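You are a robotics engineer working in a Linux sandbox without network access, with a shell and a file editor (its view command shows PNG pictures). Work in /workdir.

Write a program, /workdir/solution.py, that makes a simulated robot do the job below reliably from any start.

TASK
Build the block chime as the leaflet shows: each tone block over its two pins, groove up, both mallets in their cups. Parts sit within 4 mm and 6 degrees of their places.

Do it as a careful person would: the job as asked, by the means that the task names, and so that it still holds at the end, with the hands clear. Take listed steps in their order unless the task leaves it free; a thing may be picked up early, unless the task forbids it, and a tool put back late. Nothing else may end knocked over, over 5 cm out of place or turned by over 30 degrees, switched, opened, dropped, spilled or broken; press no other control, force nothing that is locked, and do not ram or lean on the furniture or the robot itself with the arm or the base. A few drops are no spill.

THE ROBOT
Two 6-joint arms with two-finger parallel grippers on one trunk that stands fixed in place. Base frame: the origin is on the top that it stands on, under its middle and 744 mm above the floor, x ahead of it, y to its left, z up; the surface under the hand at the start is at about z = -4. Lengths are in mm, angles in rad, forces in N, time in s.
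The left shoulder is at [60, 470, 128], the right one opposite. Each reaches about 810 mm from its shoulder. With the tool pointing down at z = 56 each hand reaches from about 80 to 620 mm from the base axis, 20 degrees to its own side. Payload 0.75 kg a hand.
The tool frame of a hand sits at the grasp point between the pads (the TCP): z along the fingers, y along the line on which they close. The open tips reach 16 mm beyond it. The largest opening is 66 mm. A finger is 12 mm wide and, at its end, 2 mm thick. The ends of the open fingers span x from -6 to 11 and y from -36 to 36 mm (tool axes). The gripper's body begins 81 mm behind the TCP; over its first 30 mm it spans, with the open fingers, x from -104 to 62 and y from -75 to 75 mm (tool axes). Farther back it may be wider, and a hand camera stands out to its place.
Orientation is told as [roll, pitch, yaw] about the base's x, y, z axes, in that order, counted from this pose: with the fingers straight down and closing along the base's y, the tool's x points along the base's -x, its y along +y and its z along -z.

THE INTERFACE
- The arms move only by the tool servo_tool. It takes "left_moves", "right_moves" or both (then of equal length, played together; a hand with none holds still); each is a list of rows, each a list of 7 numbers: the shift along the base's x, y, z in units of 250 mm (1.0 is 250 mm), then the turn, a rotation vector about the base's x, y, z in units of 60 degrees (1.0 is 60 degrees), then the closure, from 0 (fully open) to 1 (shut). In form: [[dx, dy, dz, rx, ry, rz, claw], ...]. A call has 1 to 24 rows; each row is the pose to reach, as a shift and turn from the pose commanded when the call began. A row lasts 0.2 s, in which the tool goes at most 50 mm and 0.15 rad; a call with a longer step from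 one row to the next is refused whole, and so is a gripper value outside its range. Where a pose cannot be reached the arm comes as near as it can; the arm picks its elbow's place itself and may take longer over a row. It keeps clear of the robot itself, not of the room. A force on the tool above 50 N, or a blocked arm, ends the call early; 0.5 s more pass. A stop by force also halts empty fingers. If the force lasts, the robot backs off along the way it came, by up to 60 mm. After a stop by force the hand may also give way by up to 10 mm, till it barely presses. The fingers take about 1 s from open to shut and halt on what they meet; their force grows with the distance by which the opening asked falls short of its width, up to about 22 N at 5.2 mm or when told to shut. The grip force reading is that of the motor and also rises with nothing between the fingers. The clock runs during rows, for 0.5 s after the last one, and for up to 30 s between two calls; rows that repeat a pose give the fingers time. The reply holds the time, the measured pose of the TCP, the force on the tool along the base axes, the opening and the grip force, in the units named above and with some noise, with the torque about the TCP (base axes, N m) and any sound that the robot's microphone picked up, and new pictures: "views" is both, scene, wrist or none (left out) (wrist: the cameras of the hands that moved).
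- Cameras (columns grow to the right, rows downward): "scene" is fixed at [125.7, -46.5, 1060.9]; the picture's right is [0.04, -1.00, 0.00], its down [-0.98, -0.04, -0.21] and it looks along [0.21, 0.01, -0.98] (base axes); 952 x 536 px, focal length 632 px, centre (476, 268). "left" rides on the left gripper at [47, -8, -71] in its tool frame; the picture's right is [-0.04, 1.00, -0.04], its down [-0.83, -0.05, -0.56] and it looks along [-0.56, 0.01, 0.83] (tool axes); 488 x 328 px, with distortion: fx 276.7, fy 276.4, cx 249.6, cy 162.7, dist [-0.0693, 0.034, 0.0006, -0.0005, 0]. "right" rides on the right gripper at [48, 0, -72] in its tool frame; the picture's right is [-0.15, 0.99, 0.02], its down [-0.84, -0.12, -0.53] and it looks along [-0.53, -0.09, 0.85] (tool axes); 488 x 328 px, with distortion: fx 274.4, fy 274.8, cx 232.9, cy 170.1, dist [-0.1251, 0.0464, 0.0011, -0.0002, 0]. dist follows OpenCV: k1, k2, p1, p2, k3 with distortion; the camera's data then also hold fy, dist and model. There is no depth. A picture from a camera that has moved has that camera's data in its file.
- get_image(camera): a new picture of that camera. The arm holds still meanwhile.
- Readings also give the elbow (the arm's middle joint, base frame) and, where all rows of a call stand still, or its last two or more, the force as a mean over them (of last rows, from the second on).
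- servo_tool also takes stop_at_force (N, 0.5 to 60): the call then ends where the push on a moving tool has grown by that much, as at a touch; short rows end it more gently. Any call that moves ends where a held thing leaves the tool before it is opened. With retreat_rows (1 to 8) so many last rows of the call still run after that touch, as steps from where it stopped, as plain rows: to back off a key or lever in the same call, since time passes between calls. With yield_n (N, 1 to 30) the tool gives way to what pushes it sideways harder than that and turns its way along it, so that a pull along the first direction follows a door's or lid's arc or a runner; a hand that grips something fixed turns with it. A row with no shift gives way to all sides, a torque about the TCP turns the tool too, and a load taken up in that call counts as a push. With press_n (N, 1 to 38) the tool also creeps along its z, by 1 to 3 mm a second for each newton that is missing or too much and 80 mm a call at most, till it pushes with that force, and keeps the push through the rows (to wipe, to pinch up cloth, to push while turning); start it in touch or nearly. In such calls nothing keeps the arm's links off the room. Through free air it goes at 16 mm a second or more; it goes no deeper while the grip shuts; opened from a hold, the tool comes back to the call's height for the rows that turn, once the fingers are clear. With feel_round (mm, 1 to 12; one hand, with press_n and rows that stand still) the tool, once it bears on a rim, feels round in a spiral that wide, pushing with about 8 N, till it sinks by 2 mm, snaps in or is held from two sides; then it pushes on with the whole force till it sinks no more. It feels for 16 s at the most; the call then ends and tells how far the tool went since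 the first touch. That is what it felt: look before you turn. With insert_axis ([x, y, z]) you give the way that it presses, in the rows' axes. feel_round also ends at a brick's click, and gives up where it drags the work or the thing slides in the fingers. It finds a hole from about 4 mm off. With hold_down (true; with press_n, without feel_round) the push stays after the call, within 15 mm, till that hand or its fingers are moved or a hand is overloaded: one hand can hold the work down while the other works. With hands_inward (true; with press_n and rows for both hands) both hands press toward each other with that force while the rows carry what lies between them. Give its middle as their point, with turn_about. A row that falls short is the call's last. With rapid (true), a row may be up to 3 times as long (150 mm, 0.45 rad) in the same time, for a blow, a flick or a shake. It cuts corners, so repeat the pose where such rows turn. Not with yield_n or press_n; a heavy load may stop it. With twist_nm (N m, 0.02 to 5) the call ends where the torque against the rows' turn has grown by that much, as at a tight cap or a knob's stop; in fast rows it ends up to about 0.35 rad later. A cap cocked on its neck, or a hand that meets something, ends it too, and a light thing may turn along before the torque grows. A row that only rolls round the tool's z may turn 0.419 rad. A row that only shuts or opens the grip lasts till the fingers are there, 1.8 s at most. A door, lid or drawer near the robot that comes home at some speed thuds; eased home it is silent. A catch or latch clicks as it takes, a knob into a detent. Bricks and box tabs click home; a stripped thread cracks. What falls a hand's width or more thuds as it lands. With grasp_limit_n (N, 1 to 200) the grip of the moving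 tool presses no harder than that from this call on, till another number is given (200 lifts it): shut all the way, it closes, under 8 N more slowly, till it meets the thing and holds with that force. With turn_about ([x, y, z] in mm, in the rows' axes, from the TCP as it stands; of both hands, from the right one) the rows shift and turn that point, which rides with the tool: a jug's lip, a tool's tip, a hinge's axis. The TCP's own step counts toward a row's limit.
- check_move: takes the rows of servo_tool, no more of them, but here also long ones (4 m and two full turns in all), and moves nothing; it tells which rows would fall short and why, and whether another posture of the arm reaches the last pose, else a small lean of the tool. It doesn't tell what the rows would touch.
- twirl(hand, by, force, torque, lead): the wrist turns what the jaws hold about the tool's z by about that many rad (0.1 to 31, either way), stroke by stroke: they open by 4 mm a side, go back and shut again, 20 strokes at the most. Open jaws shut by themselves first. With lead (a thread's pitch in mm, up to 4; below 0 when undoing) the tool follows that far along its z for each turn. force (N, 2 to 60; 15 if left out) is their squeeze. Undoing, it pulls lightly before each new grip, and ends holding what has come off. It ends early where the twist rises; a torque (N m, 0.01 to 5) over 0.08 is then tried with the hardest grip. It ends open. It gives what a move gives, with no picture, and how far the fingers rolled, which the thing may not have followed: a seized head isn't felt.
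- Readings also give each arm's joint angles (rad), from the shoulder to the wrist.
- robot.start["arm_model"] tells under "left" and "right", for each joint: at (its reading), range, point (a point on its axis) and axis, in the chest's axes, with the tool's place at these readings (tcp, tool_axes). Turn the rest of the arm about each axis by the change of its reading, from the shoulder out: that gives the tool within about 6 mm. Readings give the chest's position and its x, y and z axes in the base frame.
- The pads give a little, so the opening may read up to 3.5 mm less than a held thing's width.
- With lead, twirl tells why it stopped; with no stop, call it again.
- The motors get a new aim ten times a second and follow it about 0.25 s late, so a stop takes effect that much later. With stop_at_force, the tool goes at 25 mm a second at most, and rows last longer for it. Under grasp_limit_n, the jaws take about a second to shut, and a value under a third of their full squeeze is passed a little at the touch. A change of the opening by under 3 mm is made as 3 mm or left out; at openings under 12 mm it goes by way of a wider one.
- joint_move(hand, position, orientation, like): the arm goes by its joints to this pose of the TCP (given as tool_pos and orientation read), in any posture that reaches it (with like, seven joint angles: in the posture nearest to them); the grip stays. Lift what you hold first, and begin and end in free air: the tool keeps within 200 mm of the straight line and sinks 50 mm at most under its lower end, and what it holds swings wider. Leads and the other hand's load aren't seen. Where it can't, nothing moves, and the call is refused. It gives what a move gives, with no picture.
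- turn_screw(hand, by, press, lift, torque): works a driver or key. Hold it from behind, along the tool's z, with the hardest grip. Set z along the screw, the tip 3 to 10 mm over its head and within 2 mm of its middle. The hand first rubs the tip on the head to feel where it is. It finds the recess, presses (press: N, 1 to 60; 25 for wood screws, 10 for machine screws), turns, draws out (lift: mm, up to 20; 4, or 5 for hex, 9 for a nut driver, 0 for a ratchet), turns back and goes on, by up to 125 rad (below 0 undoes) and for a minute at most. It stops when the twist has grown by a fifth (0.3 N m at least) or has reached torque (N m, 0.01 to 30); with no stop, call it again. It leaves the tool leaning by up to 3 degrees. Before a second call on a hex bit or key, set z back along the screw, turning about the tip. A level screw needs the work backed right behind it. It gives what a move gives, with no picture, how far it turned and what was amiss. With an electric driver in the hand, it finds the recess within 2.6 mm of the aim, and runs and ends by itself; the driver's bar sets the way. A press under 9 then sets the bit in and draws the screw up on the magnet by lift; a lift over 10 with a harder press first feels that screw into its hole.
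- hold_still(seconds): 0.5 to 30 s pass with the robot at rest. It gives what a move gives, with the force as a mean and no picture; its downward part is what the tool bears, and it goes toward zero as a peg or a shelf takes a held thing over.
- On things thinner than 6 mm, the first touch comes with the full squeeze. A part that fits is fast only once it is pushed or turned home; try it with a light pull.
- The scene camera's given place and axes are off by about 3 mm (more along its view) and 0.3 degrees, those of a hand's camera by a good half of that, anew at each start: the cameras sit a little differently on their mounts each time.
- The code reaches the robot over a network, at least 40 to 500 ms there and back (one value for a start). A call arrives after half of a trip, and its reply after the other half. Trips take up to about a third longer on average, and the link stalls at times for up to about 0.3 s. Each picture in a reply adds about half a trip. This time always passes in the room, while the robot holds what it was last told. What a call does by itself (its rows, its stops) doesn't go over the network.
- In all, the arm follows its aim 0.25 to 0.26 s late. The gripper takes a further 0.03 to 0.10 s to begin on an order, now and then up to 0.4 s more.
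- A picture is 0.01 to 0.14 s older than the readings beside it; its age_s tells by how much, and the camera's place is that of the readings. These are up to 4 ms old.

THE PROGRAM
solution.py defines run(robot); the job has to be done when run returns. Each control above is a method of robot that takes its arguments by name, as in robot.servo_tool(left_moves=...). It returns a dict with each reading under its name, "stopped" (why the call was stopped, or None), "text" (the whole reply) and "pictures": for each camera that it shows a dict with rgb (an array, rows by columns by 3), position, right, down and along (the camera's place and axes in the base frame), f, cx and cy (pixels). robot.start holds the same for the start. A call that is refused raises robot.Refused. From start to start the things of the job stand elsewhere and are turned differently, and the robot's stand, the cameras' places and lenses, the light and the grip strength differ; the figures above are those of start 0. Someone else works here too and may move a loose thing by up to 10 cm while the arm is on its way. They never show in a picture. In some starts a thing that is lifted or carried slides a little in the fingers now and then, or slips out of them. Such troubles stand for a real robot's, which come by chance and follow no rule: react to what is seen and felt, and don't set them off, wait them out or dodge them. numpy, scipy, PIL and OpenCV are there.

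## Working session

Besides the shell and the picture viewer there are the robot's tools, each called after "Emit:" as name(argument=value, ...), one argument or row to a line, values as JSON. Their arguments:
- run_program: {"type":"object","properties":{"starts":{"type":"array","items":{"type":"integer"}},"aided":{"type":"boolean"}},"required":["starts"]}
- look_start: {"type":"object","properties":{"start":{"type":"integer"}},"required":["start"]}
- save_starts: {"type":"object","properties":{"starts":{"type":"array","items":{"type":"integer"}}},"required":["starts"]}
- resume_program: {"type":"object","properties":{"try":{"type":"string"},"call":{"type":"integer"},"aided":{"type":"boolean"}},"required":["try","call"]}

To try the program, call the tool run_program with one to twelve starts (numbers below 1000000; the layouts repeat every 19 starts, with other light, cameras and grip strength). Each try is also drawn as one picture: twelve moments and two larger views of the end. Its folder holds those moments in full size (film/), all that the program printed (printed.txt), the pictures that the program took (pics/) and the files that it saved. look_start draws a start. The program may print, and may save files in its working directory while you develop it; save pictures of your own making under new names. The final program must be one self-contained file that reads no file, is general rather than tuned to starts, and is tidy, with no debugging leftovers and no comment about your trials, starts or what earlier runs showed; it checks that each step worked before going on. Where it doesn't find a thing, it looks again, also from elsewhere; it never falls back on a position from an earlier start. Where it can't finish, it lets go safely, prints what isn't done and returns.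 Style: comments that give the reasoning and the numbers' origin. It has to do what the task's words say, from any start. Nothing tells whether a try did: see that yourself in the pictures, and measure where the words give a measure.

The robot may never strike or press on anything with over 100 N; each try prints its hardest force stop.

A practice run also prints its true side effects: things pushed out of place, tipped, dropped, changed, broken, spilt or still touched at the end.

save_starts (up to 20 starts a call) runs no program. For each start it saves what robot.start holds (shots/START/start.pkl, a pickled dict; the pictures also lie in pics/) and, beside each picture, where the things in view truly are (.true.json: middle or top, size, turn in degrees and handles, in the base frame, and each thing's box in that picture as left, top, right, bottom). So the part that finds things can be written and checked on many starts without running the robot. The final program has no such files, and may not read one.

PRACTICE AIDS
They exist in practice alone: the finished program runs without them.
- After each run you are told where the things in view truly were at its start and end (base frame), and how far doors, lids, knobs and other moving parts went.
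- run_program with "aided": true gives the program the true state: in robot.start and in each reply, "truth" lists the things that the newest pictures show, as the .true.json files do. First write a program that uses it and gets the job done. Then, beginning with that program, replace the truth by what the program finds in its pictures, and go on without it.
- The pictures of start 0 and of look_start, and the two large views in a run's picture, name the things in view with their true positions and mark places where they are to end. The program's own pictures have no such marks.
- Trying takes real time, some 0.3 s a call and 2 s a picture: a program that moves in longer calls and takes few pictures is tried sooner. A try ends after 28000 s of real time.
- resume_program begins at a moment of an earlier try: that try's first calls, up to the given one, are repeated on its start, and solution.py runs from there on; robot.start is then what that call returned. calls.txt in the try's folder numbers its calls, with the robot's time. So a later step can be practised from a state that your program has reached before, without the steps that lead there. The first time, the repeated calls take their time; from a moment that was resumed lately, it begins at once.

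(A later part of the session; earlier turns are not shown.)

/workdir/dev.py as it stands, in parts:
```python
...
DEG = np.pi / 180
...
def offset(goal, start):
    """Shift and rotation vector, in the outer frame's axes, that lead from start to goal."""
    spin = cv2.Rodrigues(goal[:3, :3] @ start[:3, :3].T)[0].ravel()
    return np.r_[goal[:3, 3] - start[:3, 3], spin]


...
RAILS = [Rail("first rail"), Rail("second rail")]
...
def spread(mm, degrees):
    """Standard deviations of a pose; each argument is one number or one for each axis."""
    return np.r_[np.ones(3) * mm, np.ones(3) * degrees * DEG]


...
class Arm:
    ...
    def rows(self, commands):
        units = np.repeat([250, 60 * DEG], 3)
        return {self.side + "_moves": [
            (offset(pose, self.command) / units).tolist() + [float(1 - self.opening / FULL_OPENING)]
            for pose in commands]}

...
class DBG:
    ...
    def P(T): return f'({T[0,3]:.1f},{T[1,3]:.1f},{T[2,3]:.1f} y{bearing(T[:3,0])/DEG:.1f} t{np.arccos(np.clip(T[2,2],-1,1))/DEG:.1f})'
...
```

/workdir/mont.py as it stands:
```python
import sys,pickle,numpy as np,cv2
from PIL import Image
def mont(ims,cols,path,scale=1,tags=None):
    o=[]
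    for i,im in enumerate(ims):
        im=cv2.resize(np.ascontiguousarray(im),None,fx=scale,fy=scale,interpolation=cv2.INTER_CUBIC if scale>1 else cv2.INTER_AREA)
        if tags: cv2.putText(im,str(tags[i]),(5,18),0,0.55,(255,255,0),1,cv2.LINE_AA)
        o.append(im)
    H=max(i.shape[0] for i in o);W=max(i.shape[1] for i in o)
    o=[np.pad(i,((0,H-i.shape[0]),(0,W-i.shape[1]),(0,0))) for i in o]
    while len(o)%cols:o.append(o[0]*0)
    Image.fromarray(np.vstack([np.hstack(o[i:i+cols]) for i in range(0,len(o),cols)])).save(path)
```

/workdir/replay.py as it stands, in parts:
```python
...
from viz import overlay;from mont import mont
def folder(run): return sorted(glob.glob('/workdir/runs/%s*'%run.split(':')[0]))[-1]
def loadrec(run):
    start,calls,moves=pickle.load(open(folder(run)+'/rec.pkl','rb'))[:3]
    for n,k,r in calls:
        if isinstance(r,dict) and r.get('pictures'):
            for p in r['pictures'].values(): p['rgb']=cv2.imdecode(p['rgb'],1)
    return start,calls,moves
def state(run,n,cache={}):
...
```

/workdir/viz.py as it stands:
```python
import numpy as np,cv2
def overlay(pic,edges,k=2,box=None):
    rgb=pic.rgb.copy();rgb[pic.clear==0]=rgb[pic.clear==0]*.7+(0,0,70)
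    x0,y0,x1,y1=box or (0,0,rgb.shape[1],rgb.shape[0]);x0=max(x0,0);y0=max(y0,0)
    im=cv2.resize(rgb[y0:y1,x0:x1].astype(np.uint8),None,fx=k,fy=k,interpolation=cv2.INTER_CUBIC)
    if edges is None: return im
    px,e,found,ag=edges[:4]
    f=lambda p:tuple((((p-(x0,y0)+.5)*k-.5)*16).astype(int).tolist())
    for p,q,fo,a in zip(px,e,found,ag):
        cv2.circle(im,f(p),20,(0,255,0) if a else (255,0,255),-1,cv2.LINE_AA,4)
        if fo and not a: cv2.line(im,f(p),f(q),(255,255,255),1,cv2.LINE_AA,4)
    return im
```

Emit:
run_program(
  starts=[0,3,5,6,15,18],
)

```text
start 0: the program ran to its end; ended at 745 s after 593 calls; force stops 0; side effects: none; picture: runs/012_start0/film.png
truly, at the start (base frame, mm): chime base middle [455.0, -114.0, 19.0], turned -85.0 degrees; pinned rail middle [233.0, -146.0, 18.0], turned -82.0 degrees; pinned rail middle [284.0, -23.0, 18.0], turned -92.0 degrees; red grooved tone block middle [487.0, -335.0, 5.0], turned -151.0 degrees; orange grooved tone block middle [188.0, 158.0, 5.0], turned -165.0 degrees; yellow grooved tone block middle [433.0, -438.0, 5.0], turned 0.0 degrees; green grooved tone block middle [427.0, 88.0, 5.0], turned 0.0 degrees; blue grooved tone block middle [75.0, -317.0, 5.0], turned 141.0 degrees; purple grooved tone block middle [558.0, 210.0, 5.0], turned -17.0 degrees; mallet middle [287.0, -331.0, 72.0], turned -84.0 degrees; mallet middle [291.0, -399.0, 72.0], turned -84.0 degrees; slim dark foil packet middle [245.0, 303.0, 6.0], turned 6.0 degrees; slim copper foil packet middle [414.0, 320.0, 6.0], turned 6.0 degrees; leaflet middle [659.0, -94.0, 120.0], turned -84.0 degrees; slim silver foil packet middle [237.0, 383.0, 6.0], turned 6.0 degrees; slim copper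 foil packet middle [406.0, 399.0, 6.0], turned 6.0 degrees
truly, at the end (base frame, mm): chime base middle [454.0, -114.0, 19.0], turned -85.0 degrees; pinned rail middle [397.0, -104.0, 35.0], turned -78.0 degrees; pinned rail middle [510.0, -93.0, 35.0], turned -92.0 degrees; red grooved tone block middle [445.0, 5.0, 44.0], turned -175.0 degrees; orange grooved tone block middle [447.0, -38.0, 44.0], turned 5.0 degrees; yellow grooved tone block middle [452.0, -79.0, 44.0], turned 5.0 degrees; green grooved tone block middle [456.0, -118.0, 44.0], turned 5.0 degrees; blue grooved tone block middle [459.0, -160.0, 44.0], turned -175.0 degrees; purple grooved tone block middle [463.0, -201.0, 44.0], turned 5.0 degrees; mallet middle [495.0, -248.0, 84.0], turned -86.0 degrees; mallet middle [432.0, -254.0, 83.0], turned -87.0 degrees; short divider middle [314.0, -645.0, 16.0], turned -84.0 degrees; short divider middle [348.0, -641.0, 16.0], turned -84.0 degrees; short divider middle [382.0, -638.0, 16.0], turned -84.0 degrees; press base middle [374.0, 572.0, 94.0], turned -84.0 degrees; press beam middle [260.0, 561.0, 7.0], turned -84.0 degrees
[593] END calls 593 pics 146 real s 649.55 cpu 45.31

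start 3: the program ran to its end; ended at 537 s after 388 calls; force stops 0; side effects: none; picture: runs/012_start3/film.png
truly, at the start (base frame, mm): chime base middle [368.0, -117.0, 21.0], turned -89.0 degrees; pinned rail middle [212.0, -86.0, 21.0], turned -89.0 degrees; pinned rail middle [95.0, -198.0, 21.0], turned -73.0 degrees; red grooved tone block middle [391.0, -315.0, 8.0], turned -2.0 degrees; orange grooved tone block middle [454.0, 168.0, 8.0], turned 39.0 degrees; yellow grooved tone block middle [317.0, -509.0, 8.0], turned 26.0 degrees; green grooved tone block middle [501.0, -14.0, 8.0], turned 96.0 degrees; blue grooved tone block middle [432.0, -407.0, 8.0], turned 6.0 degrees; purple grooved tone block middle [259.0, 108.0, 8.0], turned 28.0 degrees; mallet middle [249.0, -336.0, 75.0], turned -89.0 degrees; mallet middle [250.0, -403.0, 75.0], turned -89.0 degrees; slim copper foil packet middle [427.0, 304.0, 9.0], turned 1.0 degrees; slim dark foil packet middle [257.0, 302.0, 9.0], turned 1.0 degrees; leaflet middle [638.0, -127.0, 134.0], turned -89.0 degrees; slim copper foil packet middle [426.0, 384.0, 9.0], turned 1.0 degrees; slim silver foil packet middle [256.0, 382.0, 9.0], turned 1.0 degrees
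truly, at the end (base frame, mm): chime base middle [368.0, -118.0, 21.0], turned -89.0 degrees; pinned rail middle [425.0, -100.0, 37.0], turned -96.0 degrees; pinned rail middle [310.0, -102.0, 37.0], turned -81.0 degrees; red grooved tone block middle [365.0, 3.0, 46.0], turned 1.0 degrees; orange grooved tone block middle [365.0, -39.0, 46.0], turned 1.0 degrees; yellow grooved tone block middle [368.0, -79.0, 46.0], turned 1.0 degrees; green grooved tone block middle [367.0, -121.0, 46.0], turned 2.0 degrees; blue grooved tone block middle [369.0, -163.0, 46.0], turned 1.0 degrees; purple grooved tone block middle [371.0, -205.0, 46.0], turned 1.0 degrees; mallet middle [402.0, -254.0, 86.0], turned -88.0 degrees; mallet middle [340.0, -254.0, 86.0], turned -88.0 degrees; short divider middle [282.0, -648.0, 19.0], turned -89.0 degrees; short divider middle [247.0, -648.0, 19.0], turned -89.0 degrees; short divider middle [317.0, -647.0, 19.0], turned -89.0 degrees; long divider middle [352.0, -647.0, 19.0], turned -89.0 degrees; long divider middle [387.0, -646.0, 19.0], turned -89.0 degrees
[388] END calls 388 pics 108 real s 492.91 cpu 34.91

start 5: the program ran to its end; ended at 562 s after 393 calls; force stops 0; side effects: none; picture: runs/012_start5/film.png
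truly, at the start (base frame, mm): chime base middle [446.0, -269.0, 21.0], turned -87.0 degrees; pinned rail middle [176.0, -258.0, 20.0], turned -64.0 degrees; pinned rail middle [279.0, -195.0, 20.0], turned -80.0 degrees; red grooved tone block middle [288.0, -552.0, 7.0], turned -170.0 degrees; orange grooved tone block middle [484.0, 47.0, 7.0], turned 0.0 degrees; yellow grooved tone block middle [503.0, -537.0, 7.0], turned -2.0 degrees; green grooved tone block middle [466.0, -36.0, 7.0], turned -6.0 degrees; blue grooved tone block middle [438.0, -476.0, 7.0], turned 9.0 degrees; purple grooved tone block middle [377.0, 116.0, 7.0], turned 180.0 degrees; mallet middle [306.0, -432.0, 76.0], turned -83.0 degrees; mallet middle [314.0, -501.0, 76.0], turned -83.0 degrees; press base middle [374.0, 474.0, 95.0], turned -83.0 degrees; leaflet middle [591.0, 499.0, 122.0], turned -83.0 degrees; press beam middle [259.0, 460.0, 7.0], turned -83.0 degrees; slim copper foil packet middle [409.0, 301.0, 7.0], turned 7.0 degrees; white collar middle [183.0, 421.0, 4.0], turned -83.0 degrees
truly, at the end (base frame, mm): chime base middle [446.0, -269.0, 21.0], turned -87.0 degrees; pinned rail middle [386.0, -257.0, 37.0], turned -80.0 degrees; pinned rail middle [504.0, -250.0, 37.0], turned -94.0 degrees; red grooved tone block middle [438.0, -146.0, 46.0], turned 3.0 degrees; orange grooved tone block middle [441.0, -189.0, 46.0], turned 3.0 degrees; yellow grooved tone block middle [443.0, -231.0, 46.0], turned 3.0 degrees; green grooved tone block middle [446.0, -274.0, 46.0], turned 3.0 degrees; blue grooved tone block middle [448.0, -317.0, 46.0], turned 3.0 degrees; purple grooved tone block middle [450.0, -360.0, 46.0], turned -177.0 degrees; mallet middle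 [423.0, -412.0, 88.0], turned -83.0 degrees; mallet middle [483.0, -407.0, 88.0], turned -83.0 degrees; short divider middle [335.0, -744.0, 17.0], turned -83.0 degrees; short divider middle [370.0, -740.0, 17.0], turned -83.0 degrees; press base middle [374.0, 474.0, 95.0], turned -83.0 degrees; press beam middle [259.0, 460.0, 7.0], turned -83.0 degrees; short divider middle [405.0, -736.0, 17.0], turned -83.0 degrees
[393] END calls 393 pics 112 real s 479.68 cpu 36.67

start 6: the program ran to its end; ended at 595 s after 360 calls; force stops 0; side effects: chime purple is still touched; picture: runs/012_start6/film.png
truly, at the start (base frame, mm): chime base middle [424.0, -135.0, 13.0], turned -89.0 degrees; pinned rail middle [267.0, -124.0, 12.0], turned -75.0 degrees; pinned rail middle [140.0, -162.0, 12.0], turned -86.0 degrees; red grooved tone block middle [355.0, -386.0, 0.0], turned -104.0 degrees; orange grooved tone block middle [405.0, 145.0, 0.0], turned -147.0 degrees; yellow grooved tone block middle [501.0, -512.0, 0.0], turned 165.0 degrees; green grooved tone block middle [258.0, 74.0, 0.0], turned 49.0 degrees; blue grooved tone block middle [508.0, -384.0, 0.0], turned -72.0 degrees; purple grooved tone block middle [576.0, 202.0, 0.0], turned 34.0 degrees; mallet middle [283.0, -346.0, 60.0], turned -85.0 degrees; mallet middle [285.0, -407.0, 60.0], turned -86.0 degrees; slim dark foil packet middle [252.0, 292.0, 2.0], turned 4.0 degrees; slim copper foil packet middle [421.0, 306.0, 2.0], turned 4.0 degrees; leaflet middle [653.0, -86.0, 130.0], turned -85.0 degrees; slim silver foil packet middle [245.0, 372.0, 2.0], turned 4.0 degrees; slim copper foil packet middle [415.0, 386.0, 2.0], turned 4.0 degrees
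truly, at the end (base frame, mm): chime base middle [424.0, -136.0, 13.0], turned -89.0 degrees; pinned rail middle [373.0, -123.0, 27.0], turned -83.0 degrees; pinned rail middle [475.0, -122.0, 27.0], turned -97.0 degrees; red grooved tone block middle [423.0, -31.0, 35.0], turned 1.0 degrees; orange grooved tone block middle [424.0, -66.0, 35.0], turned -179.0 degrees; yellow grooved tone block middle [424.0, -103.0, 35.0], turned -179.0 degrees; green grooved tone block middle [425.0, -141.0, 35.0], turned 0.0 degrees; blue grooved tone block middle [425.0, -179.0, 35.0], turned 1.0 degrees; purple grooved tone block middle [233.0, 204.0, 258.0], turned -91.0 degrees; mallet middle [283.0, -346.0, 60.0], turned -85.0 degrees; mallet middle [285.0, -407.0, 60.0], turned -86.0 degrees; short divider middle [304.0, -656.0, 12.0], turned -86.0 degrees; short divider middle [337.0, -654.0, 12.0], turned -86.0 degrees; short divider middle [371.0, -651.0, 12.0], turned -86.0 degrees; slim dark foil packet middle [252.0, 292.0, 2.0], turned 4.0 degrees; long divider middle [404.0, -648.0, 12.0], turned -86.0 degrees
[360] END calls 360 pics 110 real s 502.70 cpu 53.79

start 15: the program ran to its end; ended at 644 s after 434 calls; force stops 0; side effects: none; picture: runs/012_start15/film.png
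truly, at the start (base frame, mm): chime base middle [450.0, -222.0, 13.0], turned -85.0 degrees; pinned rail middle [246.0, -219.0, 12.0], turned -73.0 degrees; pinned rail middle [315.0, -213.0, 12.0], turned -89.0 degrees; red grooved tone block middle [457.0, -439.0, 0.0], turned 6.0 degrees; orange grooved tone block middle [551.0, 68.0, 0.0], turned -153.0 degrees; yellow grooved tone block middle [350.0, -521.0, 0.0], turned 176.0 degrees; green grooved tone block middle [216.0, -3.0, 0.0], turned -168.0 degrees; blue grooved tone block middle [119.0, -305.0, 0.0], turned -42.0 degrees; purple grooved tone block middle [366.0, 58.0, 0.0], turned -22.0 degrees; mallet middle [296.0, -403.0, 62.0], turned -85.0 degrees; mallet middle [299.0, -466.0, 62.0], turned -85.0 degrees; slim dark foil packet middle [261.0, 233.0, 2.0], turned 5.0 degrees; slim copper foil packet middle [430.0, 248.0, 2.0], turned 5.0 degrees; slim silver foil packet middle [254.0, 313.0, 2.0], turned 5.0 degrees; slim copper foil packet middle [423.0, 328.0, 2.0], turned 5.0 degrees; leaflet middle [664.0, -204.0, 118.0], turned -88.0 degrees
truly, at the end (base frame, mm): chime base middle [449.0, -223.0, 13.0], turned -85.0 degrees; pinned rail middle [395.0, -213.0, 28.0], turned -78.0 degrees; pinned rail middle [500.0, -205.0, 28.0], turned -92.0 degrees; red grooved tone block middle [439.0, -113.0, 36.0], turned 5.0 degrees; orange grooved tone block middle [443.0, -151.0, 36.0], turned -175.0 degrees; yellow grooved tone block middle [445.0, -189.0, 36.0], turned -175.0 degrees; green grooved tone block middle [450.0, -229.0, 36.0], turned -175.0 degrees; blue grooved tone block middle [452.0, -266.0, 36.0], turned -176.0 degrees; purple grooved tone block middle [456.0, -306.0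, 36.0], turned 5.0 degrees; mallet middle [432.0, -350.0, 73.0], turned -65.0 degrees; mallet middle [489.0, -346.0, 73.0], turned -64.0 degrees; short divider middle [316.0, -715.0, 12.0], turned -85.0 degrees; short divider middle [351.0, -712.0, 12.0], turned -85.0 degrees; press base middle [393.0, 501.0, 90.0], turned -85.0 degrees; press beam middle [279.0, 491.0, 2.0], turned -85.0 degrees; short divider middle [386.0, -709.0, 12.0], turned -85.0 degrees
[434] END calls 434 pics 130 real s 562.23 cpu 60.39

start 18: the program ran to its end; ended at 251 s after 75 calls; force stops 0; side effects: none; picture: runs/012_start18/film.png
truly, at the start (base frame, mm): chime base middle [410.0, -157.0, 16.0], turned -90.0 degrees; pinned rail middle [193.0, -117.0, 16.0], turned -87.0 degrees; pinned rail middle [272.0, -45.0, 16.0], turned -89.0 degrees; red grooved tone block middle [391.0, -353.0, 3.0], turned -176.0 degrees; orange grooved tone block middle [488.0, 159.0, 3.0], turned 0.0 degrees; yellow grooved tone block middle [357.0, -473.0, 3.0], turned -69.0 degrees; green grooved tone block middle [375.0, 81.0, 3.0], turned -4.0 degrees; blue grooved tone block middle [180.0, -412.0, 3.0], turned -85.0 degrees; purple grooved tone block middle [306.0, 172.0, 3.0], turned -18.0 degrees; mallet middle [252.0, -334.0, 69.0], turned -88.0 degrees; mallet middle [252.0, -401.0, 69.0], turned -88.0 degrees; leaflet middle [644.0, -95.0, 121.0], turned -90.0 degrees; slim dark foil packet middle [250.0, 301.0, 3.0], turned 2.0 degrees; slim copper foil packet middle [420.0, 307.0, 3.0], turned 2.0 degrees; slim silver foil packet middle [247.0, 381.0, 3.0], turned 2.0 degrees; slim copper foil packet middle [417.0, 387.0, 3.0], turned 2.0 degrees
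truly, at the end (base frame, mm): chime base middle [410.0, -157.0, 16.0], turned -90.0 degrees; pinned rail middle [193.0, -117.0, 16.0], turned -87.0 degrees; pinned rail middle [272.0, -45.0, 16.0], turned -89.0 degrees; red grooved tone block middle [391.0, -353.0, 3.0], turned -176.0 degrees; orange grooved tone block middle [488.0, 159.0, 3.0], turned 0.0 degrees; yellow grooved tone block middle [357.0, -473.0, 3.0], turned -69.0 degrees; green grooved tone block middle [375.0, 81.0, 3.0], turned -4.0 degrees; blue grooved tone block middle [180.0, -412.0, 3.0], turned -85.0 degrees; purple grooved tone block middle [306.0, 172.0, 3.0], turned -18.0 degrees; mallet middle [252.0, -334.0, 69.0], turned -88.0 degrees; mallet middle [252.0, -401.0, 69.0], turned -88.0 degrees; short divider middle [291.0, -648.0, 14.0], turned -88.0 degrees; short divider middle [256.0, -649.0, 14.0], turned -88.0 degrees; short divider middle [327.0, -646.0, 14.0], turned -88.0 degrees; long divider middle [362.0, -645.0, 14.0], turned -88.0 degrees; press beam middle [281.0, 558.0, 5.0], turned -88.0 degrees
[75] END calls 75 pics 28 real s 216.64 cpu 72.93
```

```bash
cd /workdir && sed -i "s|return sorted(glob.glob('/workdir/runs/%s\*'%run.split(':')\[0\]))\[-1\]|return sorted(glob.glob('/workdir/runs/'+(run.replace(':','_start') if ':' in run else run+'*')))[-1]|" replay.py && for s in 0 3 5 6 15 18; do echo "== $s"; grep -E "SETBACK|MISSED|CRASH|RELAY|pushed|False|check" runs/012_start$s/log.txt | cut -c1-170; done
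```

```text
== 0
[25] SETBACK the right arm stopped: stopped in row 4 (right hand): the held thing left the tool; the commanded pose is now the measured one
[152] RELAY orange block (220.0,-20.0,0.0 y0.0 t0.0) 8.36 0.54 1.70
[213] MISSED orange block
[280] RELAY green block (220.0,-20.0,0.0 y0.0 t0.0) 18.29 0.41 0.46
[346]    check right hand would fall short: row 10 (row 10: the arm would meet the robot's body; short by 55.0 mm and 0.0 rad; no clear posture reaches the last pose from
[347]    check right hand would fall short: row 13 (row 13: the arm would meet the robot's body; short by 45.0 mm and 0.0 rad; no clear posture reaches the last pose from
[348]    check right hand would fall short: row 11 (row 11: the arm would meet the robot's body; short by 50.0 mm and 0.0 rad; no clear posture reaches the last pose from
[349]    check right hand would fall short: row 13 (row 13: the arm would meet the robot's body; short by 46.0 mm and 0.0 rad; no clear posture reaches the last pose from
[350]    check right hand would fall short: row 11 (row 11: the arm would meet the robot's body; short by 53.0 mm and 0.0 rad; no clear posture reaches the last pose from
[351]    check right hand would fall short: row 13 (row 13: the arm would meet the robot's body; short by 38.0 mm and 0.0 rad; no clear posture reaches the last pose from
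[352]    check right hand would fall short: row 11 (row 11: the arm would meet the robot's body; short by 55.0 mm and 0.0 rad; no clear posture reaches the last pose from
[353]    check right hand would fall short: row 13 (row 13: the arm would meet the robot's body; short by 30.0 mm and 0.0 rad; no clear posture reaches the last pose from
[354]    check every row is in reach
[355]    check right hand would fall short: row 10 (row 10: the arm would meet the robot's body; short by 25.0 mm and 0.0 rad; no clear posture reaches the last pose from
[356]    check right hand would fall short: row 14 (row 14: the arm would meet the robot's body; short by 20.0 mm and 0.0 rad; no clear posture reaches the last pose from
[357]    check right hand would fall short: row 11 (row 11: the arm would meet the robot's body; short by 63.0 mm and 0.0 rad; no clear posture reaches the last pose from
[358]    check right hand would fall short: row 11 (row 11: the arm would meet the robot's body; short by 36.0 mm and 0.0 rad; no clear posture reaches the last pose from
[359]    check right hand would fall short: row 13 (row 13: the arm would meet the robot's body; short by 59.0 mm and 0.0 rad; no clear posture reaches the last pose from
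[360]    check right hand would fall short: row 13 (row 13: the arm would meet the robot's body; short by 26.0 mm and 0.0 rad; no clear posture reaches the last pose from
[361]    check right hand would fall short: row 11 (row 11: the arm would meet the robot's body; short by 71.0 mm and 0.0 rad; no clear posture reaches the last pose from
[362]    check right hand would fall short: row 11 (row 11: the arm would meet the robot's body; short by 17.0 mm and 0.0 rad; no clear posture reaches the last pose from
[363]    check right hand would fall short: row 14 (row 14: the arm would meet the robot's body; short by 28.0 mm and 0.0 rad; no clear posture reaches the last pose from
[364]    check right hand would fall short: row 11 (row 11: the arm would meet the robot's body; short by 36.0 mm and 0.0 rad; no clear posture reaches the last pose from
[365]    check right hand would fall short: row 13 (row 13: the arm would meet the robot's body; short by 64.0 mm and 0.0 rad; no clear posture reaches the last pose from
[366]    check right hand would fall short: row 11 (row 11: the arm would meet the robot's body; short by 62.0 mm and 0.017 rad; no clear posture reaches the last pose fr
[367]    check right hand would fall short: row 10 (row 10: the arm would meet the robot's body; short by 55.0 mm and 0.0 rad; no clear posture reaches the last pose from
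[368]    check right hand would fall short: row 13 (row 13: the arm would meet the robot's body; short by 45.0 mm and 0.0 rad; no clear posture reaches the last pose from
[369]    check right hand would fall short: row 11 (row 11: the arm would meet the robot's body; short by 50.0 mm and 0.0 rad; no clear posture reaches the last pose from
[370]    check right hand would fall short: row 13 (row 13: the arm would meet the robot's body; short by 46.0 mm and 0.0 rad; no clear posture reaches the last pose from
[371]    check right hand would fall short: row 11 (row 11: the arm would meet the robot's body; short by 53.0 mm and 0.0 rad; no clear posture reaches the last pose from
[372]    check right hand would fall short: row 13 (row 13: the arm would meet the robot's body; short by 38.0 mm and 0.0 rad; no clear posture reaches the last pose from
[373]    check right hand would fall short: row 11 (row 11: the arm would meet the robot's body; short by 55.0 mm and 0.0 rad; no clear posture reaches the last pose from
[374]    check right hand would fall short: row 13 (row 13: the arm would meet the robot's body; short by 30.0 mm and 0.0 rad; no clear posture reaches the last pose from
[375]    check every row is in reach
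[376]    check right hand would fall short: row 10 (row 10: the arm would meet the robot's body; short by 25.0 mm and 0.0 rad; no clear posture reaches the last pose from
[377]    check right hand would fall short: row 14 (row 14: the arm would meet the robot's body; short by 20.0 mm and 0.0 rad; no clear posture reaches the last pose from
[378]    check right hand would fall short: row 11 (row 11: the arm would meet the robot's body; short by 63.0 mm and 0.0 rad; no clear posture reaches the last pose from
[379]    check right hand would fall short: row 11 (row 11: the arm would meet the robot's body; short by 36.0 mm and 0.0 rad; no clear posture reaches the last pose from
[380]    check right hand would fall short: row 13 (row 13: the arm would meet the robot's body; short by 59.0 mm and 0.0 rad; no clear posture reaches the last pose from
[381]    check right hand would fall short: row 13 (row 13: the arm would meet the robot's body; short by 26.0 mm and 0.0 rad; no clear posture reaches the last pose from
[382]    check right hand would fall short: row 11 (row 11: the arm would meet the robot's body; short by 71.0 mm and 0.0 rad; no clear posture reaches the last pose from
[383]    check right hand would fall short: row 11 (row 11: the arm would meet the robot's body; short by 17.0 mm and 0.0 rad; no clear posture reaches the last pose from
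[384]    check right hand would fall short: row 14 (row 14: the arm would meet the robot's body; short by 28.0 mm and 0.0 rad; no clear posture reaches the last pose from
[385]    check right hand would fall short: row 11 (row 11: the arm would meet the robot's body; short by 36.0 mm and 0.0 rad; no clear posture reaches the last pose from
[386]    check right hand would fall short: row 13 (row 13: the arm would meet the robot's body; short by 64.0 mm and 0.0 rad; no clear posture reaches the last pose from
[387]    check right hand would fall short: row 11 (row 11: the arm would meet the robot's body; short by 62.0 mm and 0.017 rad; no clear posture reaches the last pose fr
[414] MISSED blue block
[423] MISSED blue block
[445] RELAY purple block (220.0,-20.0,0.0 y0.0 t0.0) inf 0.28 0.37
[457] SETBACK the left arm stopped: stopped in row 3 (left hand): the held thing left the tool; the commanded pose is now the measured one
[464] RELAY purple block (220.0,-20.0,0.0 y0.0 t0.0) inf 0.31 0.37
== 3
[212] RELAY green block (200.0,-40.0,0.0 y90.0 t0.0) 13.96 10.10 0.23
== 5
[117] RELAY orange block (220.0,-20.0,0.0 y0.0 t0.0) 11.61 1.70 0.36
[285] RELAY purple block (220.0,-20.0,0.0 y0.0 t0.0) 11.81 0.38 0.29
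== 6
[101] RELAY red block (220.0,-40.0,0.0 y0.0 t0.0) 9.36 9.12 1.67
[157]    pushed 89 322 [-5.5   1.82 -0.    0.    0.    0.16]
[159]    pushed 158 235 [ 5.68 -1.09  0.    0.    0.   -0.22]
[163] RELAY orange block (220.0,-40.0,0.0 y0.0 t0.0) 15.38 0.53 0.39
[177] SETBACK the orange block is not where the left hand can take it
[184] RELAY orange block (220.0,-40.0,0.0 y0.0 t0.0) inf 0.51 0.39
[335] RELAY purple block (220.0,-20.0,0.0 y0.0 t0.0) inf 8.45 0.35
[350] SETBACK the purple block is not seen in the fingers
[355] SETBACK the purple block is not seen in the fingers
== 15
[164] RELAY orange block (200.0,80.0,0.0 y0.0 t0.0) 15.47 7.44 0.39
[185] SETBACK a finger met something beside the orange block
[191] RELAY orange block (200.0,80.0,0.0 y0.0 t0.0) 16.34 7.72 0.39
[214] SETBACK the orange block is not where the right hand can take it
[309]    check every row is in reach
[310]    check every row is in reach
== 18
[31]    pushed 70 89 [ 3.97 -0.57  0.01 -0.01 -0.01 -0.12]
[45]    pushed 131 166 [-2.19  0.14  0.01  0.   -0.    0.41]
[71] SETBACK the base was not found
```

```bash
cd /workdir && grep -v travel runs/012_start18/log.txt | cut -c1-150 | head -42
```

```text
[5]   look scene  s 1.0000
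[5] leaflet 0.47 [544. -92.] 396
[5] leaflet 0.36 [512. 564.] 380
[5]    cand base 0.50 (399.5,-161.8,0.0 y-90.2 t0.0) s 1.008 200/203
[5]    cand first rail 0.59 (263.4,-52.6,0.0 y91.3 t0.0) s 1.008 115/116
[5]    cand second rail 0.60 (263.4,-52.6,0.0 y91.3 t0.0) s 1.008 115/116
[5]    cand second rail 0.47 (262.5,-11.4,-0.0 y91.3 t0.0) s 1.009 74/111[0.78, 0.5]
[5]    cand second rail 0.45 (264.4,-93.0,-0.0 y91.3 t0.0) s 1.008 77/115![0.4, 0.78]
[5]    cand second rail 0.41 (186.9,-122.5,-0.0 y93.4 t0.0) s 1.009 58/117![0.0, 1.0]
[5]    cand second rail 0.36 (184.6,-82.0,0.0 y93.3 t0.0) s 1.008 51/114![0.19, 0.53]
[5]    cand red block 0.59 (468.8,147.3,-0.0 y0.2 t0.0) s 1.009 98/119![0.09, 1.0]
[5]    cand red block 0.51 (380.2,-354.0,0.0 y4.0 t0.0) s 1.008 71/120![0.08, 1.0]
[5]    cand red block 0.47 (497.0,147.3,-0.0 y0.1 t0.0) s 1.008 70/119![0.36, 0.0]
[5]    cand red block 0.46 (289.8,141.6,0.0 y162.6 t0.0) s 1.007 32/120![0.25, 0.25]
[5]    cand red block 0.45 (349.0,72.3,-0.0 y176.3 t0.0) s 1.009 84/116![1.0, 0.0]
[5]    cand orange block 0.68 (474.8,147.6,-0.0 y0.3 t0.0) s 1.008 117/119
[5]    cand yellow block 0.61 (479.7,147.5,-0.0 y0.2 t0.0) s 1.008 100/109
[5]    cand yellow block 0.55 (359.4,71.7,-0.0 y176.4 t0.0) s 1.009 97/118![1.0, 0.1]
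[5]    cand yellow block 0.52 (452.6,147.4,0.0 y0.2 t0.0) s 1.008 80/104![0.36]
[5]    cand yellow block 0.51 (391.2,-353.2,-0.0 y4.0 t0.0) s 1.009 78/120![0.0, 1.0]
[5]    cand yellow block 0.47 (369.9,71.3,-0.0 y-3.6 t0.0) s 1.009 96/118![1.0, 0.08]
[5]    cand green block 0.68 (364.5,71.4,-0.0 y176.3 t0.0) s 1.009 118/118
[5]    cand blue block 0.47 (369.5,71.0,-0.0 y176.3 t0.0) s 1.009 102/104
[5]    cand blue block 0.43 (292.3,163.0,-0.0 y162.1 t0.0) s 1.009 94/120![1.0, 0.0]
[5]    cand blue block 0.40 (359.7,71.8,-0.0 y-3.6 t0.0) s 1.009 99/102
[5]    cand blue block 0.38 (401.1,-352.4,0.0 y4.0 t0.0) s 1.008 88/119![0.08, 1.0]
[5]    cand blue block 0.38 (489.7,147.5,0.0 y0.2 t0.0) s 1.009 101/105
[5]    cand purple block 0.58 (297.1,161.4,-0.0 y162.2 t0.0) s 1.009 120/120
[5]    cand first mallet 0.57 (162.7,270.9,132.1 y-0.0 t0.0) s 1.008 8/28!
[5]    cand first mallet 0.47 (214.4,272.5,132.2 y0.0 t0.0) s 1.008 6/27!
[5]    cand first mallet 0.46 (679.9,-96.1,131.7 y0.0 t0.0) s 1.009 10/27!
[5]    cand first mallet 0.44 (510.0,-40.3,131.8 y-0.0 t0.0) s 1.009 13/28
[5]    cand first mallet 0.44 (571.9,22.3,132.4 y0.0 t0.0) s 1.007 5/28!
[5]    cand second mallet 0.57 (162.7,270.9,132.1 y-0.0 t0.0) s 1.008 8/28!
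[5]    cand second mallet 0.47 (214.4,272.5,132.2 y0.0 t0.0) s 1.008 6/27!
[5]    cand second mallet 0.46 (679.9,-96.1,131.7 y0.0 t0.0) s 1.009 10/27!
[5]    cand second mallet 0.44 (510.0,-40.3,131.8 y-0.0 t0.0) s 1.009 13/28
[5]    cand second mallet 0.44 (571.9,22.3,132.4 y0.0 t0.0) s 1.007 5/28!
[8]   look right bas:62/62 1ra:155/155 ora:119/119 gre:118/118 pur:120/120 s 1.0089 [ 0.18 -0.09  0.3  -0.54  0.73 -2.97]
[8]    cand second rail 0.71 (265.6,-48.5,-0.0 y91.3 t0.0) s 1.009 154/154
[8]    cand second rail 0.54 (266.5,-89.2,-0.0 y91.2 t0.0) s 1.009 107/133
[8]    cand second rail 0.53 (264.7,-7.8,-0.0 y91.3 t0.0) s 1.009 103/140[0.82, 0.5]
```

```bash
cd /workdir && export OMP_NUM_THREADS=1 && cat > scenes.py <<'E'
"""scenes.py RUN:START call ... : raw pictures (call 0 = first scene picture)"""
import sys,os,replay,cv2
from mont import mont
ims=[];tags=[]
for a in sys.argv[1:]:
    if ':' in a: run=a;calls=replay.loadrec(run)[1];continue
    n=int(a) or next(i+1 for i,c in enumerate(calls) if c[1].get('camera')=='scene')
    ims.append(list(calls[n-1][2]['pictures'].values())[0]['rgb']);tags.append(f'{run} {n}')
mont(ims,int(os.environ.get('C',2)),'v/m1.png',float(os.environ.get('K',1)),tags)
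E
python scenes.py 012:18 0 012:6 0; grep look runs/012_start18/log.txt | cut -c1-190; sed -n '/^\[14\]/,/^\[40\]/p' runs/012_start0/log.txt | grep -v -E "look" | cut -c1-150
```

```text
[5]   look scene  s 1.0000
[8]   look right bas:62/62 1ra:155/155 ora:119/119 gre:118/118 pur:120/120 s 1.0089 [ 0.18 -0.09  0.3  -0.54  0.73 -2.97]
[12]   look left bas:44/44 1ra:100/101 ora:114/114 gre:115/115 pur:8/8 s 1.0088 [ 0.02 -0.23 -0.13 -3.21  0.35  0.08]
[15]   look right bas:163/163 1ra:70/70 s 1.0098 [ 0.05 -0.28  0.35 -0.49  0.91 -3.1 ]
[19]   look left bas:75/77 1ra:78/79 ora:79/81 gre:120/120 pur:49/49 2ra:86/121[0.69, 0.58] red:7/7 s 1.0117 [ 0.46 -0.15 -0.5  -3.19  0.75  0.69]
[21]   look left bas:79/91![1.0, 0.31] 1ra:10/10 ora:50/50 gre:119/119 pur:119/119 2ra:1/25![0.0] red:2/4 s 1.0137 [ 0.65  0.26 -1.54 -3.2   1.36  0.95]
[23]   look left bas:77/83 1ra:72/76 ora:84/100![1.0, 0.0] gre:116/116 pur:49/49 2ra:86/123[0.64, 0.55] red:7/7 s 1.0139 [ 0.74  0.29 -1.58 -3.2   1.4   1.01]
[25]   look left bas:140/159![1.0, 0.33] 1ra:92/104 ora:19/19 gre:118/120 pur:119/119 2ra:36/62[0.88, 0.45] red:11/14[0.6] yel:50/66 s 1.0184 [ 0.77  0.36 -0.3  -3.14  0.09  1.1 ]
[27]   look left bas:140/157![1.0, 0.38] 1ra:59/61 ora:116/119 gre:119/119 pur:119/119 red:2/2 s 1.0198 [ 0.77  0.3  -0.41 -3.15  0.26  1.1 ]
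[31]   look right bas:38/39 ora:5/5 gre:46/46 s 1.0205 [-0.16 -0.02 -0.84 -0.53  1.8  -3.05]
[35]   look left bas:106/151[1.0, 0.5] 1ra:95/104 ora:7/7 gre:118/120 pur:119/119 2ra:39/63[0.88, 0.47] red:10/13 yel:47/50 s 1.0212 [ 0.73  0.2  -0.49 -3.12  0.36  1.11]
[37]   look left bas:124/158![1.0, 0.38] 1ra:68/71 ora:111/116[1.0, 0.7] gre:119/119 pur:119/119 red:2/3 s 1.0218 [ 0.73  0.18 -0.56 -3.12  0.44  1.1 ]
[41]   look right bas:35/37 ora:12/12 gre:45/45 s 1.0218 [ 0.01  0.09 -1.26 -0.9   2.13 -2.81]
[43]   look right bas:101/165 1ra:73/73 ora:111/116 gre:95/95 pur:9/9 2ra:100/124 red:8/8 s 1.0226 [ 0.1   0.19 -1.6  -1.22  2.35 -2.73]
[45]   look right bas:45/46 1ra:18/18 gre:72/75 pur:31/31 s 1.0224 [ 0.12  0.22 -1.58 -1.21  2.3  -2.72]
[47]   look right bas:42/43 1ra:111/115 ora:61/63 gre:105/105 pur:112/112 2ra:97/136[0.76, 0.48] s 1.0224 [ 0.04  0.15 -1.59 -1.16  2.35 -2.82]
[49]   look right bas:119/120 1ra:2/8! 2ra:94/110 red:112/112 yel:106/106 s 1.0226 [ 0.01  0.14 -1.61 -1.15  2.37 -2.86]
[51]   look right bas:48/51 red:50/50 s 1.0231 [-0.    0.14 -1.52 -1.16  2.3  -2.88]
[53]   look right bas:92/92 1ra:110/118 ora:13/13 gre:34/35 pur:38/41 2ra:79/112[0.74, 0.48] red:2/6! yel:37/49[0.55] s 1.0249 [ 0.05  0.22 -1.17 -1.06  1.87 -2.9 ]
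[55]   look right bas:35/35 red:46/47 yel:120/120 1ma:24/27 2ma:6/28! s 1.0250 [ 0.06  0.22 -1.19 -1.06  1.88 -2.89]
[57]   look right bas:62/62 red:54/54 yel:1/1 s 1.0252 [ 0.06  0.22 -1.15 -1.07  1.85 -2.9 ]
[61]   look left bas:95/114![1.0, 0.38] 1ra:85/85 ora:120/120 gre:96/96 pur:45/45 2ra:55/89[0.46] red:9/9 yel:29/29 s 1.0253 [ 0.85  0.09 -0.39 -3.12  0.32  1.11]
[63]   look left bas:68/68 1ra:72/72 ora:94/94 gre:57/57 s 1.0253 [ 0.84  0.1  -0.53 -3.01  0.45  1.1 ]
[65]   look left bas:69/86![0.31] 1ra:105/106 gre:118/118 pur:110/110 2ra:68/104![0.74, 0.43] red:22/24 yel:90/92 1ma:6/7 s 1.0252 [ 0.86  0.1  -0.52 -2.98  0.45  1.12]
[67]   look left bas:56/56 ora:119/119 gre:104/104 pur:119/119 2ra:28/60![0.32] s 1.0253 [ 0.86  0.1  -0.47 -2.97  0.42  1.13]
[69]   look left bas:26/26 ora:116/116 gre:93/93 pur:1/1 s 1.0253 [ 0.86  0.1  -0.43 -2.96  0.39  1.13]
[71]   look left bas:130/147![1.0, 0.33] 1ra:100/108 gre:62/62 pur:42/42 2ra:43/73[0.7, 0.5] red:12/14 yel:42/67 blu:92/92 s 1.0254 [ 0.85  0.11 -0.43 -2.96  0.37  1.13]
[75]   look scene bas:199/203 1ra:115/116 ora:119/119 gre:118/118 pur:120/120 2ra:50/114![0.24, 0.53] red:66/116![0.0, 1.0] yel:55/120![1.0, 0.08] 1ma:0/28! 2ma:0/26! blu:86/120[1.0, 0.58] s
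[14] PICK second rail right (284.9,-25.8,-0.1 y87.8 t0.0) cost 1.51 grasp (-2.8,0.0,20.8 y0.0 t10.0) open 34.78
[14]   travel right (282.9,-78.6,140.7 y87.8 t10.0) room 18.00 ends 30.00 30.00 3 200.00
[16]   travel right (284.9,-28.2,52.7 y87.8 t10.0) room 11.29 ends 30.00 23.29 1 52.66
[19]     move  (284.9,-28.1,40.6 y87.8 t10.0) left [ 0.69  0.63 -0.32 -0.04  0.02 -0.08] F [-2.2 -3.8  1.9]
[20]     move T (284.9,-28.1,27.6 y87.8 t10.0) left [-0.32 -0.09 -0.64 -0.18  0.07  0.37] F [0.6 1.3 1.9]
[21]     move T (284.9,-28.1,20.6 y87.8 t10.0) left [-0.82 -0.71 -1.05 -0.17  0.17  0.42] F [0.2 1.2 1.8]
[22]   gap 19.90 20.74
[23]     move  (284.9,-28.1,45.2 y87.8 t10.0) left [-0.69  0.43  1.6   0.42 -0.02 -0.04] F [ 0.   0.5 -4.5]
[24]   travel right (507.5,-197.4,107.1 y87.8 t9.7) room 18.00 ends 25.50 30.00 3 107.09
[25] SETBACK the right arm stopped: stopped in row 4 (right hand): the held thing left the tool; the commanded pose is now the measured one
[27]     move  (285.7,-27.9,155.9 y87.5 t9.5) left [-3.61 -5.13 -2.98 -0.54  1.38  0.95] F [ 0.7  1.  -3.4]
[28]   travel right (256.2,-84.6,220.0 y63.0 t0.0) room 18.00 ends 30.00 30.00 1 220.00
[30]    cand second rail 0.77 (286.3,-26.2,0.0 y89.7 t0.0) s 1.037 164/164
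[30] PICK second rail right (286.3,-26.2,0.0 y89.7 t0.0) cost 1.51 grasp (-2.8,0.0,20.8 y0.0 t10.0) open 34.73
[30]   travel right (286.0,-79.0,140.8 y89.7 t10.0) room 18.00 ends 30.00 30.00 1 140.76
[32]   travel right (286.3,-28.9,52.7 y89.7 t10.0) room 12.71 ends 30.00 24.71 1 52.69
[35]     move  (286.3,-29.0,40.7 y89.7 t10.0) left [-0.91 -0.18 -0.6  -0.29  0.02 -0.12] F [-2.5 -5.   0.6]
[36]     move T (286.3,-29.0,27.7 y89.7 t10.0) left [0.64 0.96 1.51 0.22 0.33 0.04] F [-1.  -2.5  0.6]
[37]     move T (286.3,-29.0,20.7 y89.7 t10.0) left [ 1.01  0.49 -0.45  0.2   0.1  -0.08] F [0.4 1.2 2.9]
[38]   gap 19.90 20.73
[39]     move  (286.3,-29.0,45.2 y89.7 t10.0) left [1.51 1.71 1.27 0.1  0.04 0.02] F [ 0.4  0.4 -4.6]
```

View /workdir/v/m1.png

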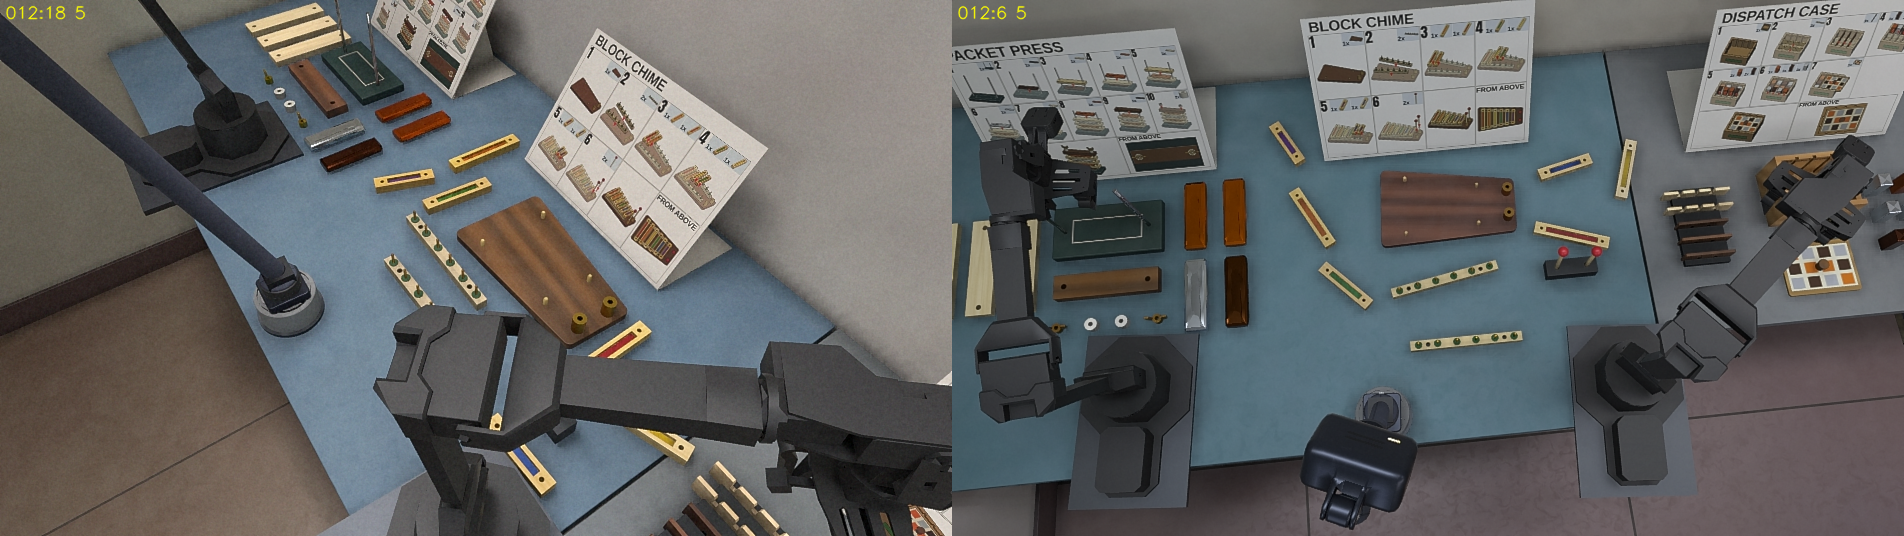

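```bash
cd /workdir && export OMP_NUM_THREADS=1 && python - <<'E'
import replay,numpy as np
from dev import *
np.set_printoptions(precision=2,suppress=True,linewidth=200)
for run,ns in (('012:18',(8,15,19,27,71)),):
  for n in ns:
    b,pic=replay.state(run,n);w=b.world;sd=np.sqrt(np.diag(w.cov))
    print(n,'scale %.4f +- %.4f'%(w.scale,sd[0]),'stand',w.value['stand'][2].round(1),sd[3].round(1),'scene',offset(w.value['scene'],np.eye(4))/spread(1,1),sd[w.rows['scene']]/spread(1,1),DBG.P(w.value[RAILS[1]]))
for s in (0,3,5,6,15):
    run='012:%d'%s;calls=replay.loadrec(run)[1];n=max(i+1 for i,c in enumerate(calls) if c[1].get('camera')=='scene')
    b,pic=replay.state(run,n);w=b.world
    print(s,'%.4f'%w.scale,w.value['stand'][2].round(1),'scene',offset(w.value['scene'],np.eye(4))/spread(1,1))
    for a in b.arms: print('    ',w.value[a.keys[0]]/DEG,w.value[a.keys[1]],offset(w.value[a.keys[2]],a.given_mount)/spread(1,1),a.play*1e3)
E
grep -E "^\[(8|15)\] +cand second rail" runs/012_start18/log.txt; K=1.3 python replay.py 012:18 71 15 012:6 157 350 355 012:15 181
```

```text
8 scale 1.0089 +- 0.0023 stand 0.3 4.3 scene [-0.5  -0.53 10.43  0.07  0.05 -0.02] [3.64 3.05 5.4  0.12 0.24 0.3 ] (0.0,0.0,0.0 y0.0 t0.0)
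15 scale 1.0098 +- 0.0022 stand -0.4 3.4 scene [-0.58  1.56  7.23  0.09  0.03 -0.02] [2.77 2.76 3.56 0.1  0.18 0.23] (184.8,-80.6,0.0 y93.1 t0.0)
19 scale 1.0117 +- 0.0020 stand 0.6 3.3 scene [-1.71  0.46  8.51  0.14  0.14  0.06] [2.73 2.62 3.4  0.09 0.15 0.18] (187.0,-77.9,-0.0 y93.0 t0.0)
27 scale 1.0198 +- 0.0014 stand 4.4 2.9 scene [-0.86  2.87  5.29  0.23  0.22  0.12] [2.69 2.48 3.07 0.09 0.14 0.17] (189.0,-77.1,0.0 y92.9 t0.0)
71 scale 1.0254 +- 0.0007 stand 3.0 2.4 scene [ 0.44  1.63 -1.2   0.22  0.2   0.05] [2.59 2.27 2.55 0.08 0.14 0.16] (189.5,-77.1,-0.1 y92.9 t0.0)
0 1.0374 4.8 scene [-1.88 -3.57  2.92 -0.13 -0.45  0.09]
     [ 0.9   0.19 -0.09 -2.37 -0.71 -3.95] [-1.49  1.1  -0.55] [ 0.75 -0.58 -0.77 -0.05 -0.06 -0.01] [ 2.06 17.77  6.3   2.02  2.87  0.3 ]
     [-0.91  0.25 -0.16  3.19 -0.21  0.03] [-0.8  -2.56  0.2 ] [-2.08 -1.26 -0.58 -0.09  0.    0.01] [ 0.75 15.72  4.55  1.98  2.56  2.21]
3 1.0420 2.7 scene [ 2.82 -1.1  -1.37  0.25  0.   -0.04]
     [ 0.52  0.38 -0.28 -1.74  0.14 -0.95] [-0.94  2.91 -0.92] [-1.41 -0.54  1.88 -0.09  0.09 -0.  ] [ 1.68 15.05  6.45  1.64  2.14  1.91]
     [-0.92  0.41 -0.12  3.28  0.16 -1.59] [ 0.12 -1.65  0.26] [ 0.23  0.44 -3.22  0.   -0.1  -0.01] [ 1.91 14.63  6.03  3.97  1.89  2.5 ]
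5 1.0768 2.9 scene [-4.5   0.72  1.45  0.09  0.15  0.25]
     [-1.4  -0.09 -0.25  3.25  1.84  0.17] [ 2.54 -2.73 -0.17] [-1.79 -1.67  5.63  0.14  0.06  0.02] [ 2.72 15.38  6.85  2.23  3.46  2.5 ]
     [-0.23  0.03  0.24 -0.26 -1.63 -4.85] [-1.81  0.55 -0.13] [-0.7   0.78 -2.34 -0.    0.08 -0.03] [ 0.93 14.44  4.77  2.33  2.66  1.84]
6 0.9294 7.3 scene [ 0.52 -6.77  5.25  0.24  0.08 -0.12]
     [ 0.43 -0.06 -0.11 -1.04 -3.56  1.83] [-3.17  0.46  0.12] [ 1.28 -0.06 -0.6  -0.02  0.14  0.  ] [ 2.38 15.32  7.67  1.02  2.31  1.61]
     [ 0.32  0.22 -0.56 -0.53 -1.89  1.48] [-0.6  -0.1  -0.11] [ 0.49  0.13 -1.93  0.07  0.04  0.01] [ 1.3  13.51  7.85  3.02  3.01  1.52]
15 0.9600 9.1 scene [-2.48 -0.4  -0.86 -0.08 -0.15  0.17]
     [-0.09  0.13 -0.16  0.73  0.28 -0.99] [ 0.07 -1.1  -0.59] [-0.09  0.54  1.42  0.03 -0.06 -0.01] [ 2.1  15.37  8.15  2.21  3.24  2.45]
     [-0.1   0.14  0.26  0.68  0.45 -2.82] [-0.66 -0.42  1.65] [-2.52  0.11  1.37 -0.14  0.04 -0.01] [ 1.08 14.2   6.49  1.1   4.06  0.72]
[8]    cand second rail 0.71 (265.6,-48.5,-0.0 y91.3 t0.0) s 1.009 154/154
[8]    cand second rail 0.54 (266.5,-89.2,-0.0 y91.2 t0.0) s 1.009 107/133
[8]    cand second rail 0.53 (264.7,-7.8,-0.0 y91.3 t0.0) s 1.009 103/140[0.82, 0.5]
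[8]    cand second rail 0.51 (188.8,-119.0,0.0 y93.1 t0.0) s 1.009 69/69
[8]    cand second rail 0.45 (186.6,-78.4,0.0 y93.1 t0.0) s 1.009 56/57Traceback (most recent call last):
  File "/workdir/replay.py", line 28, in <module>
    b,pic=state(run,int(a));dev.DBG.edges=None
          ~~~~~^^^^^^^^^^^^
  File "/workdir/replay.py", line 15, in state
    (start,calls,_),snaps=cache[run];sn=snaps[n]
                                        ~~~~~^^^
KeyError: 181
```

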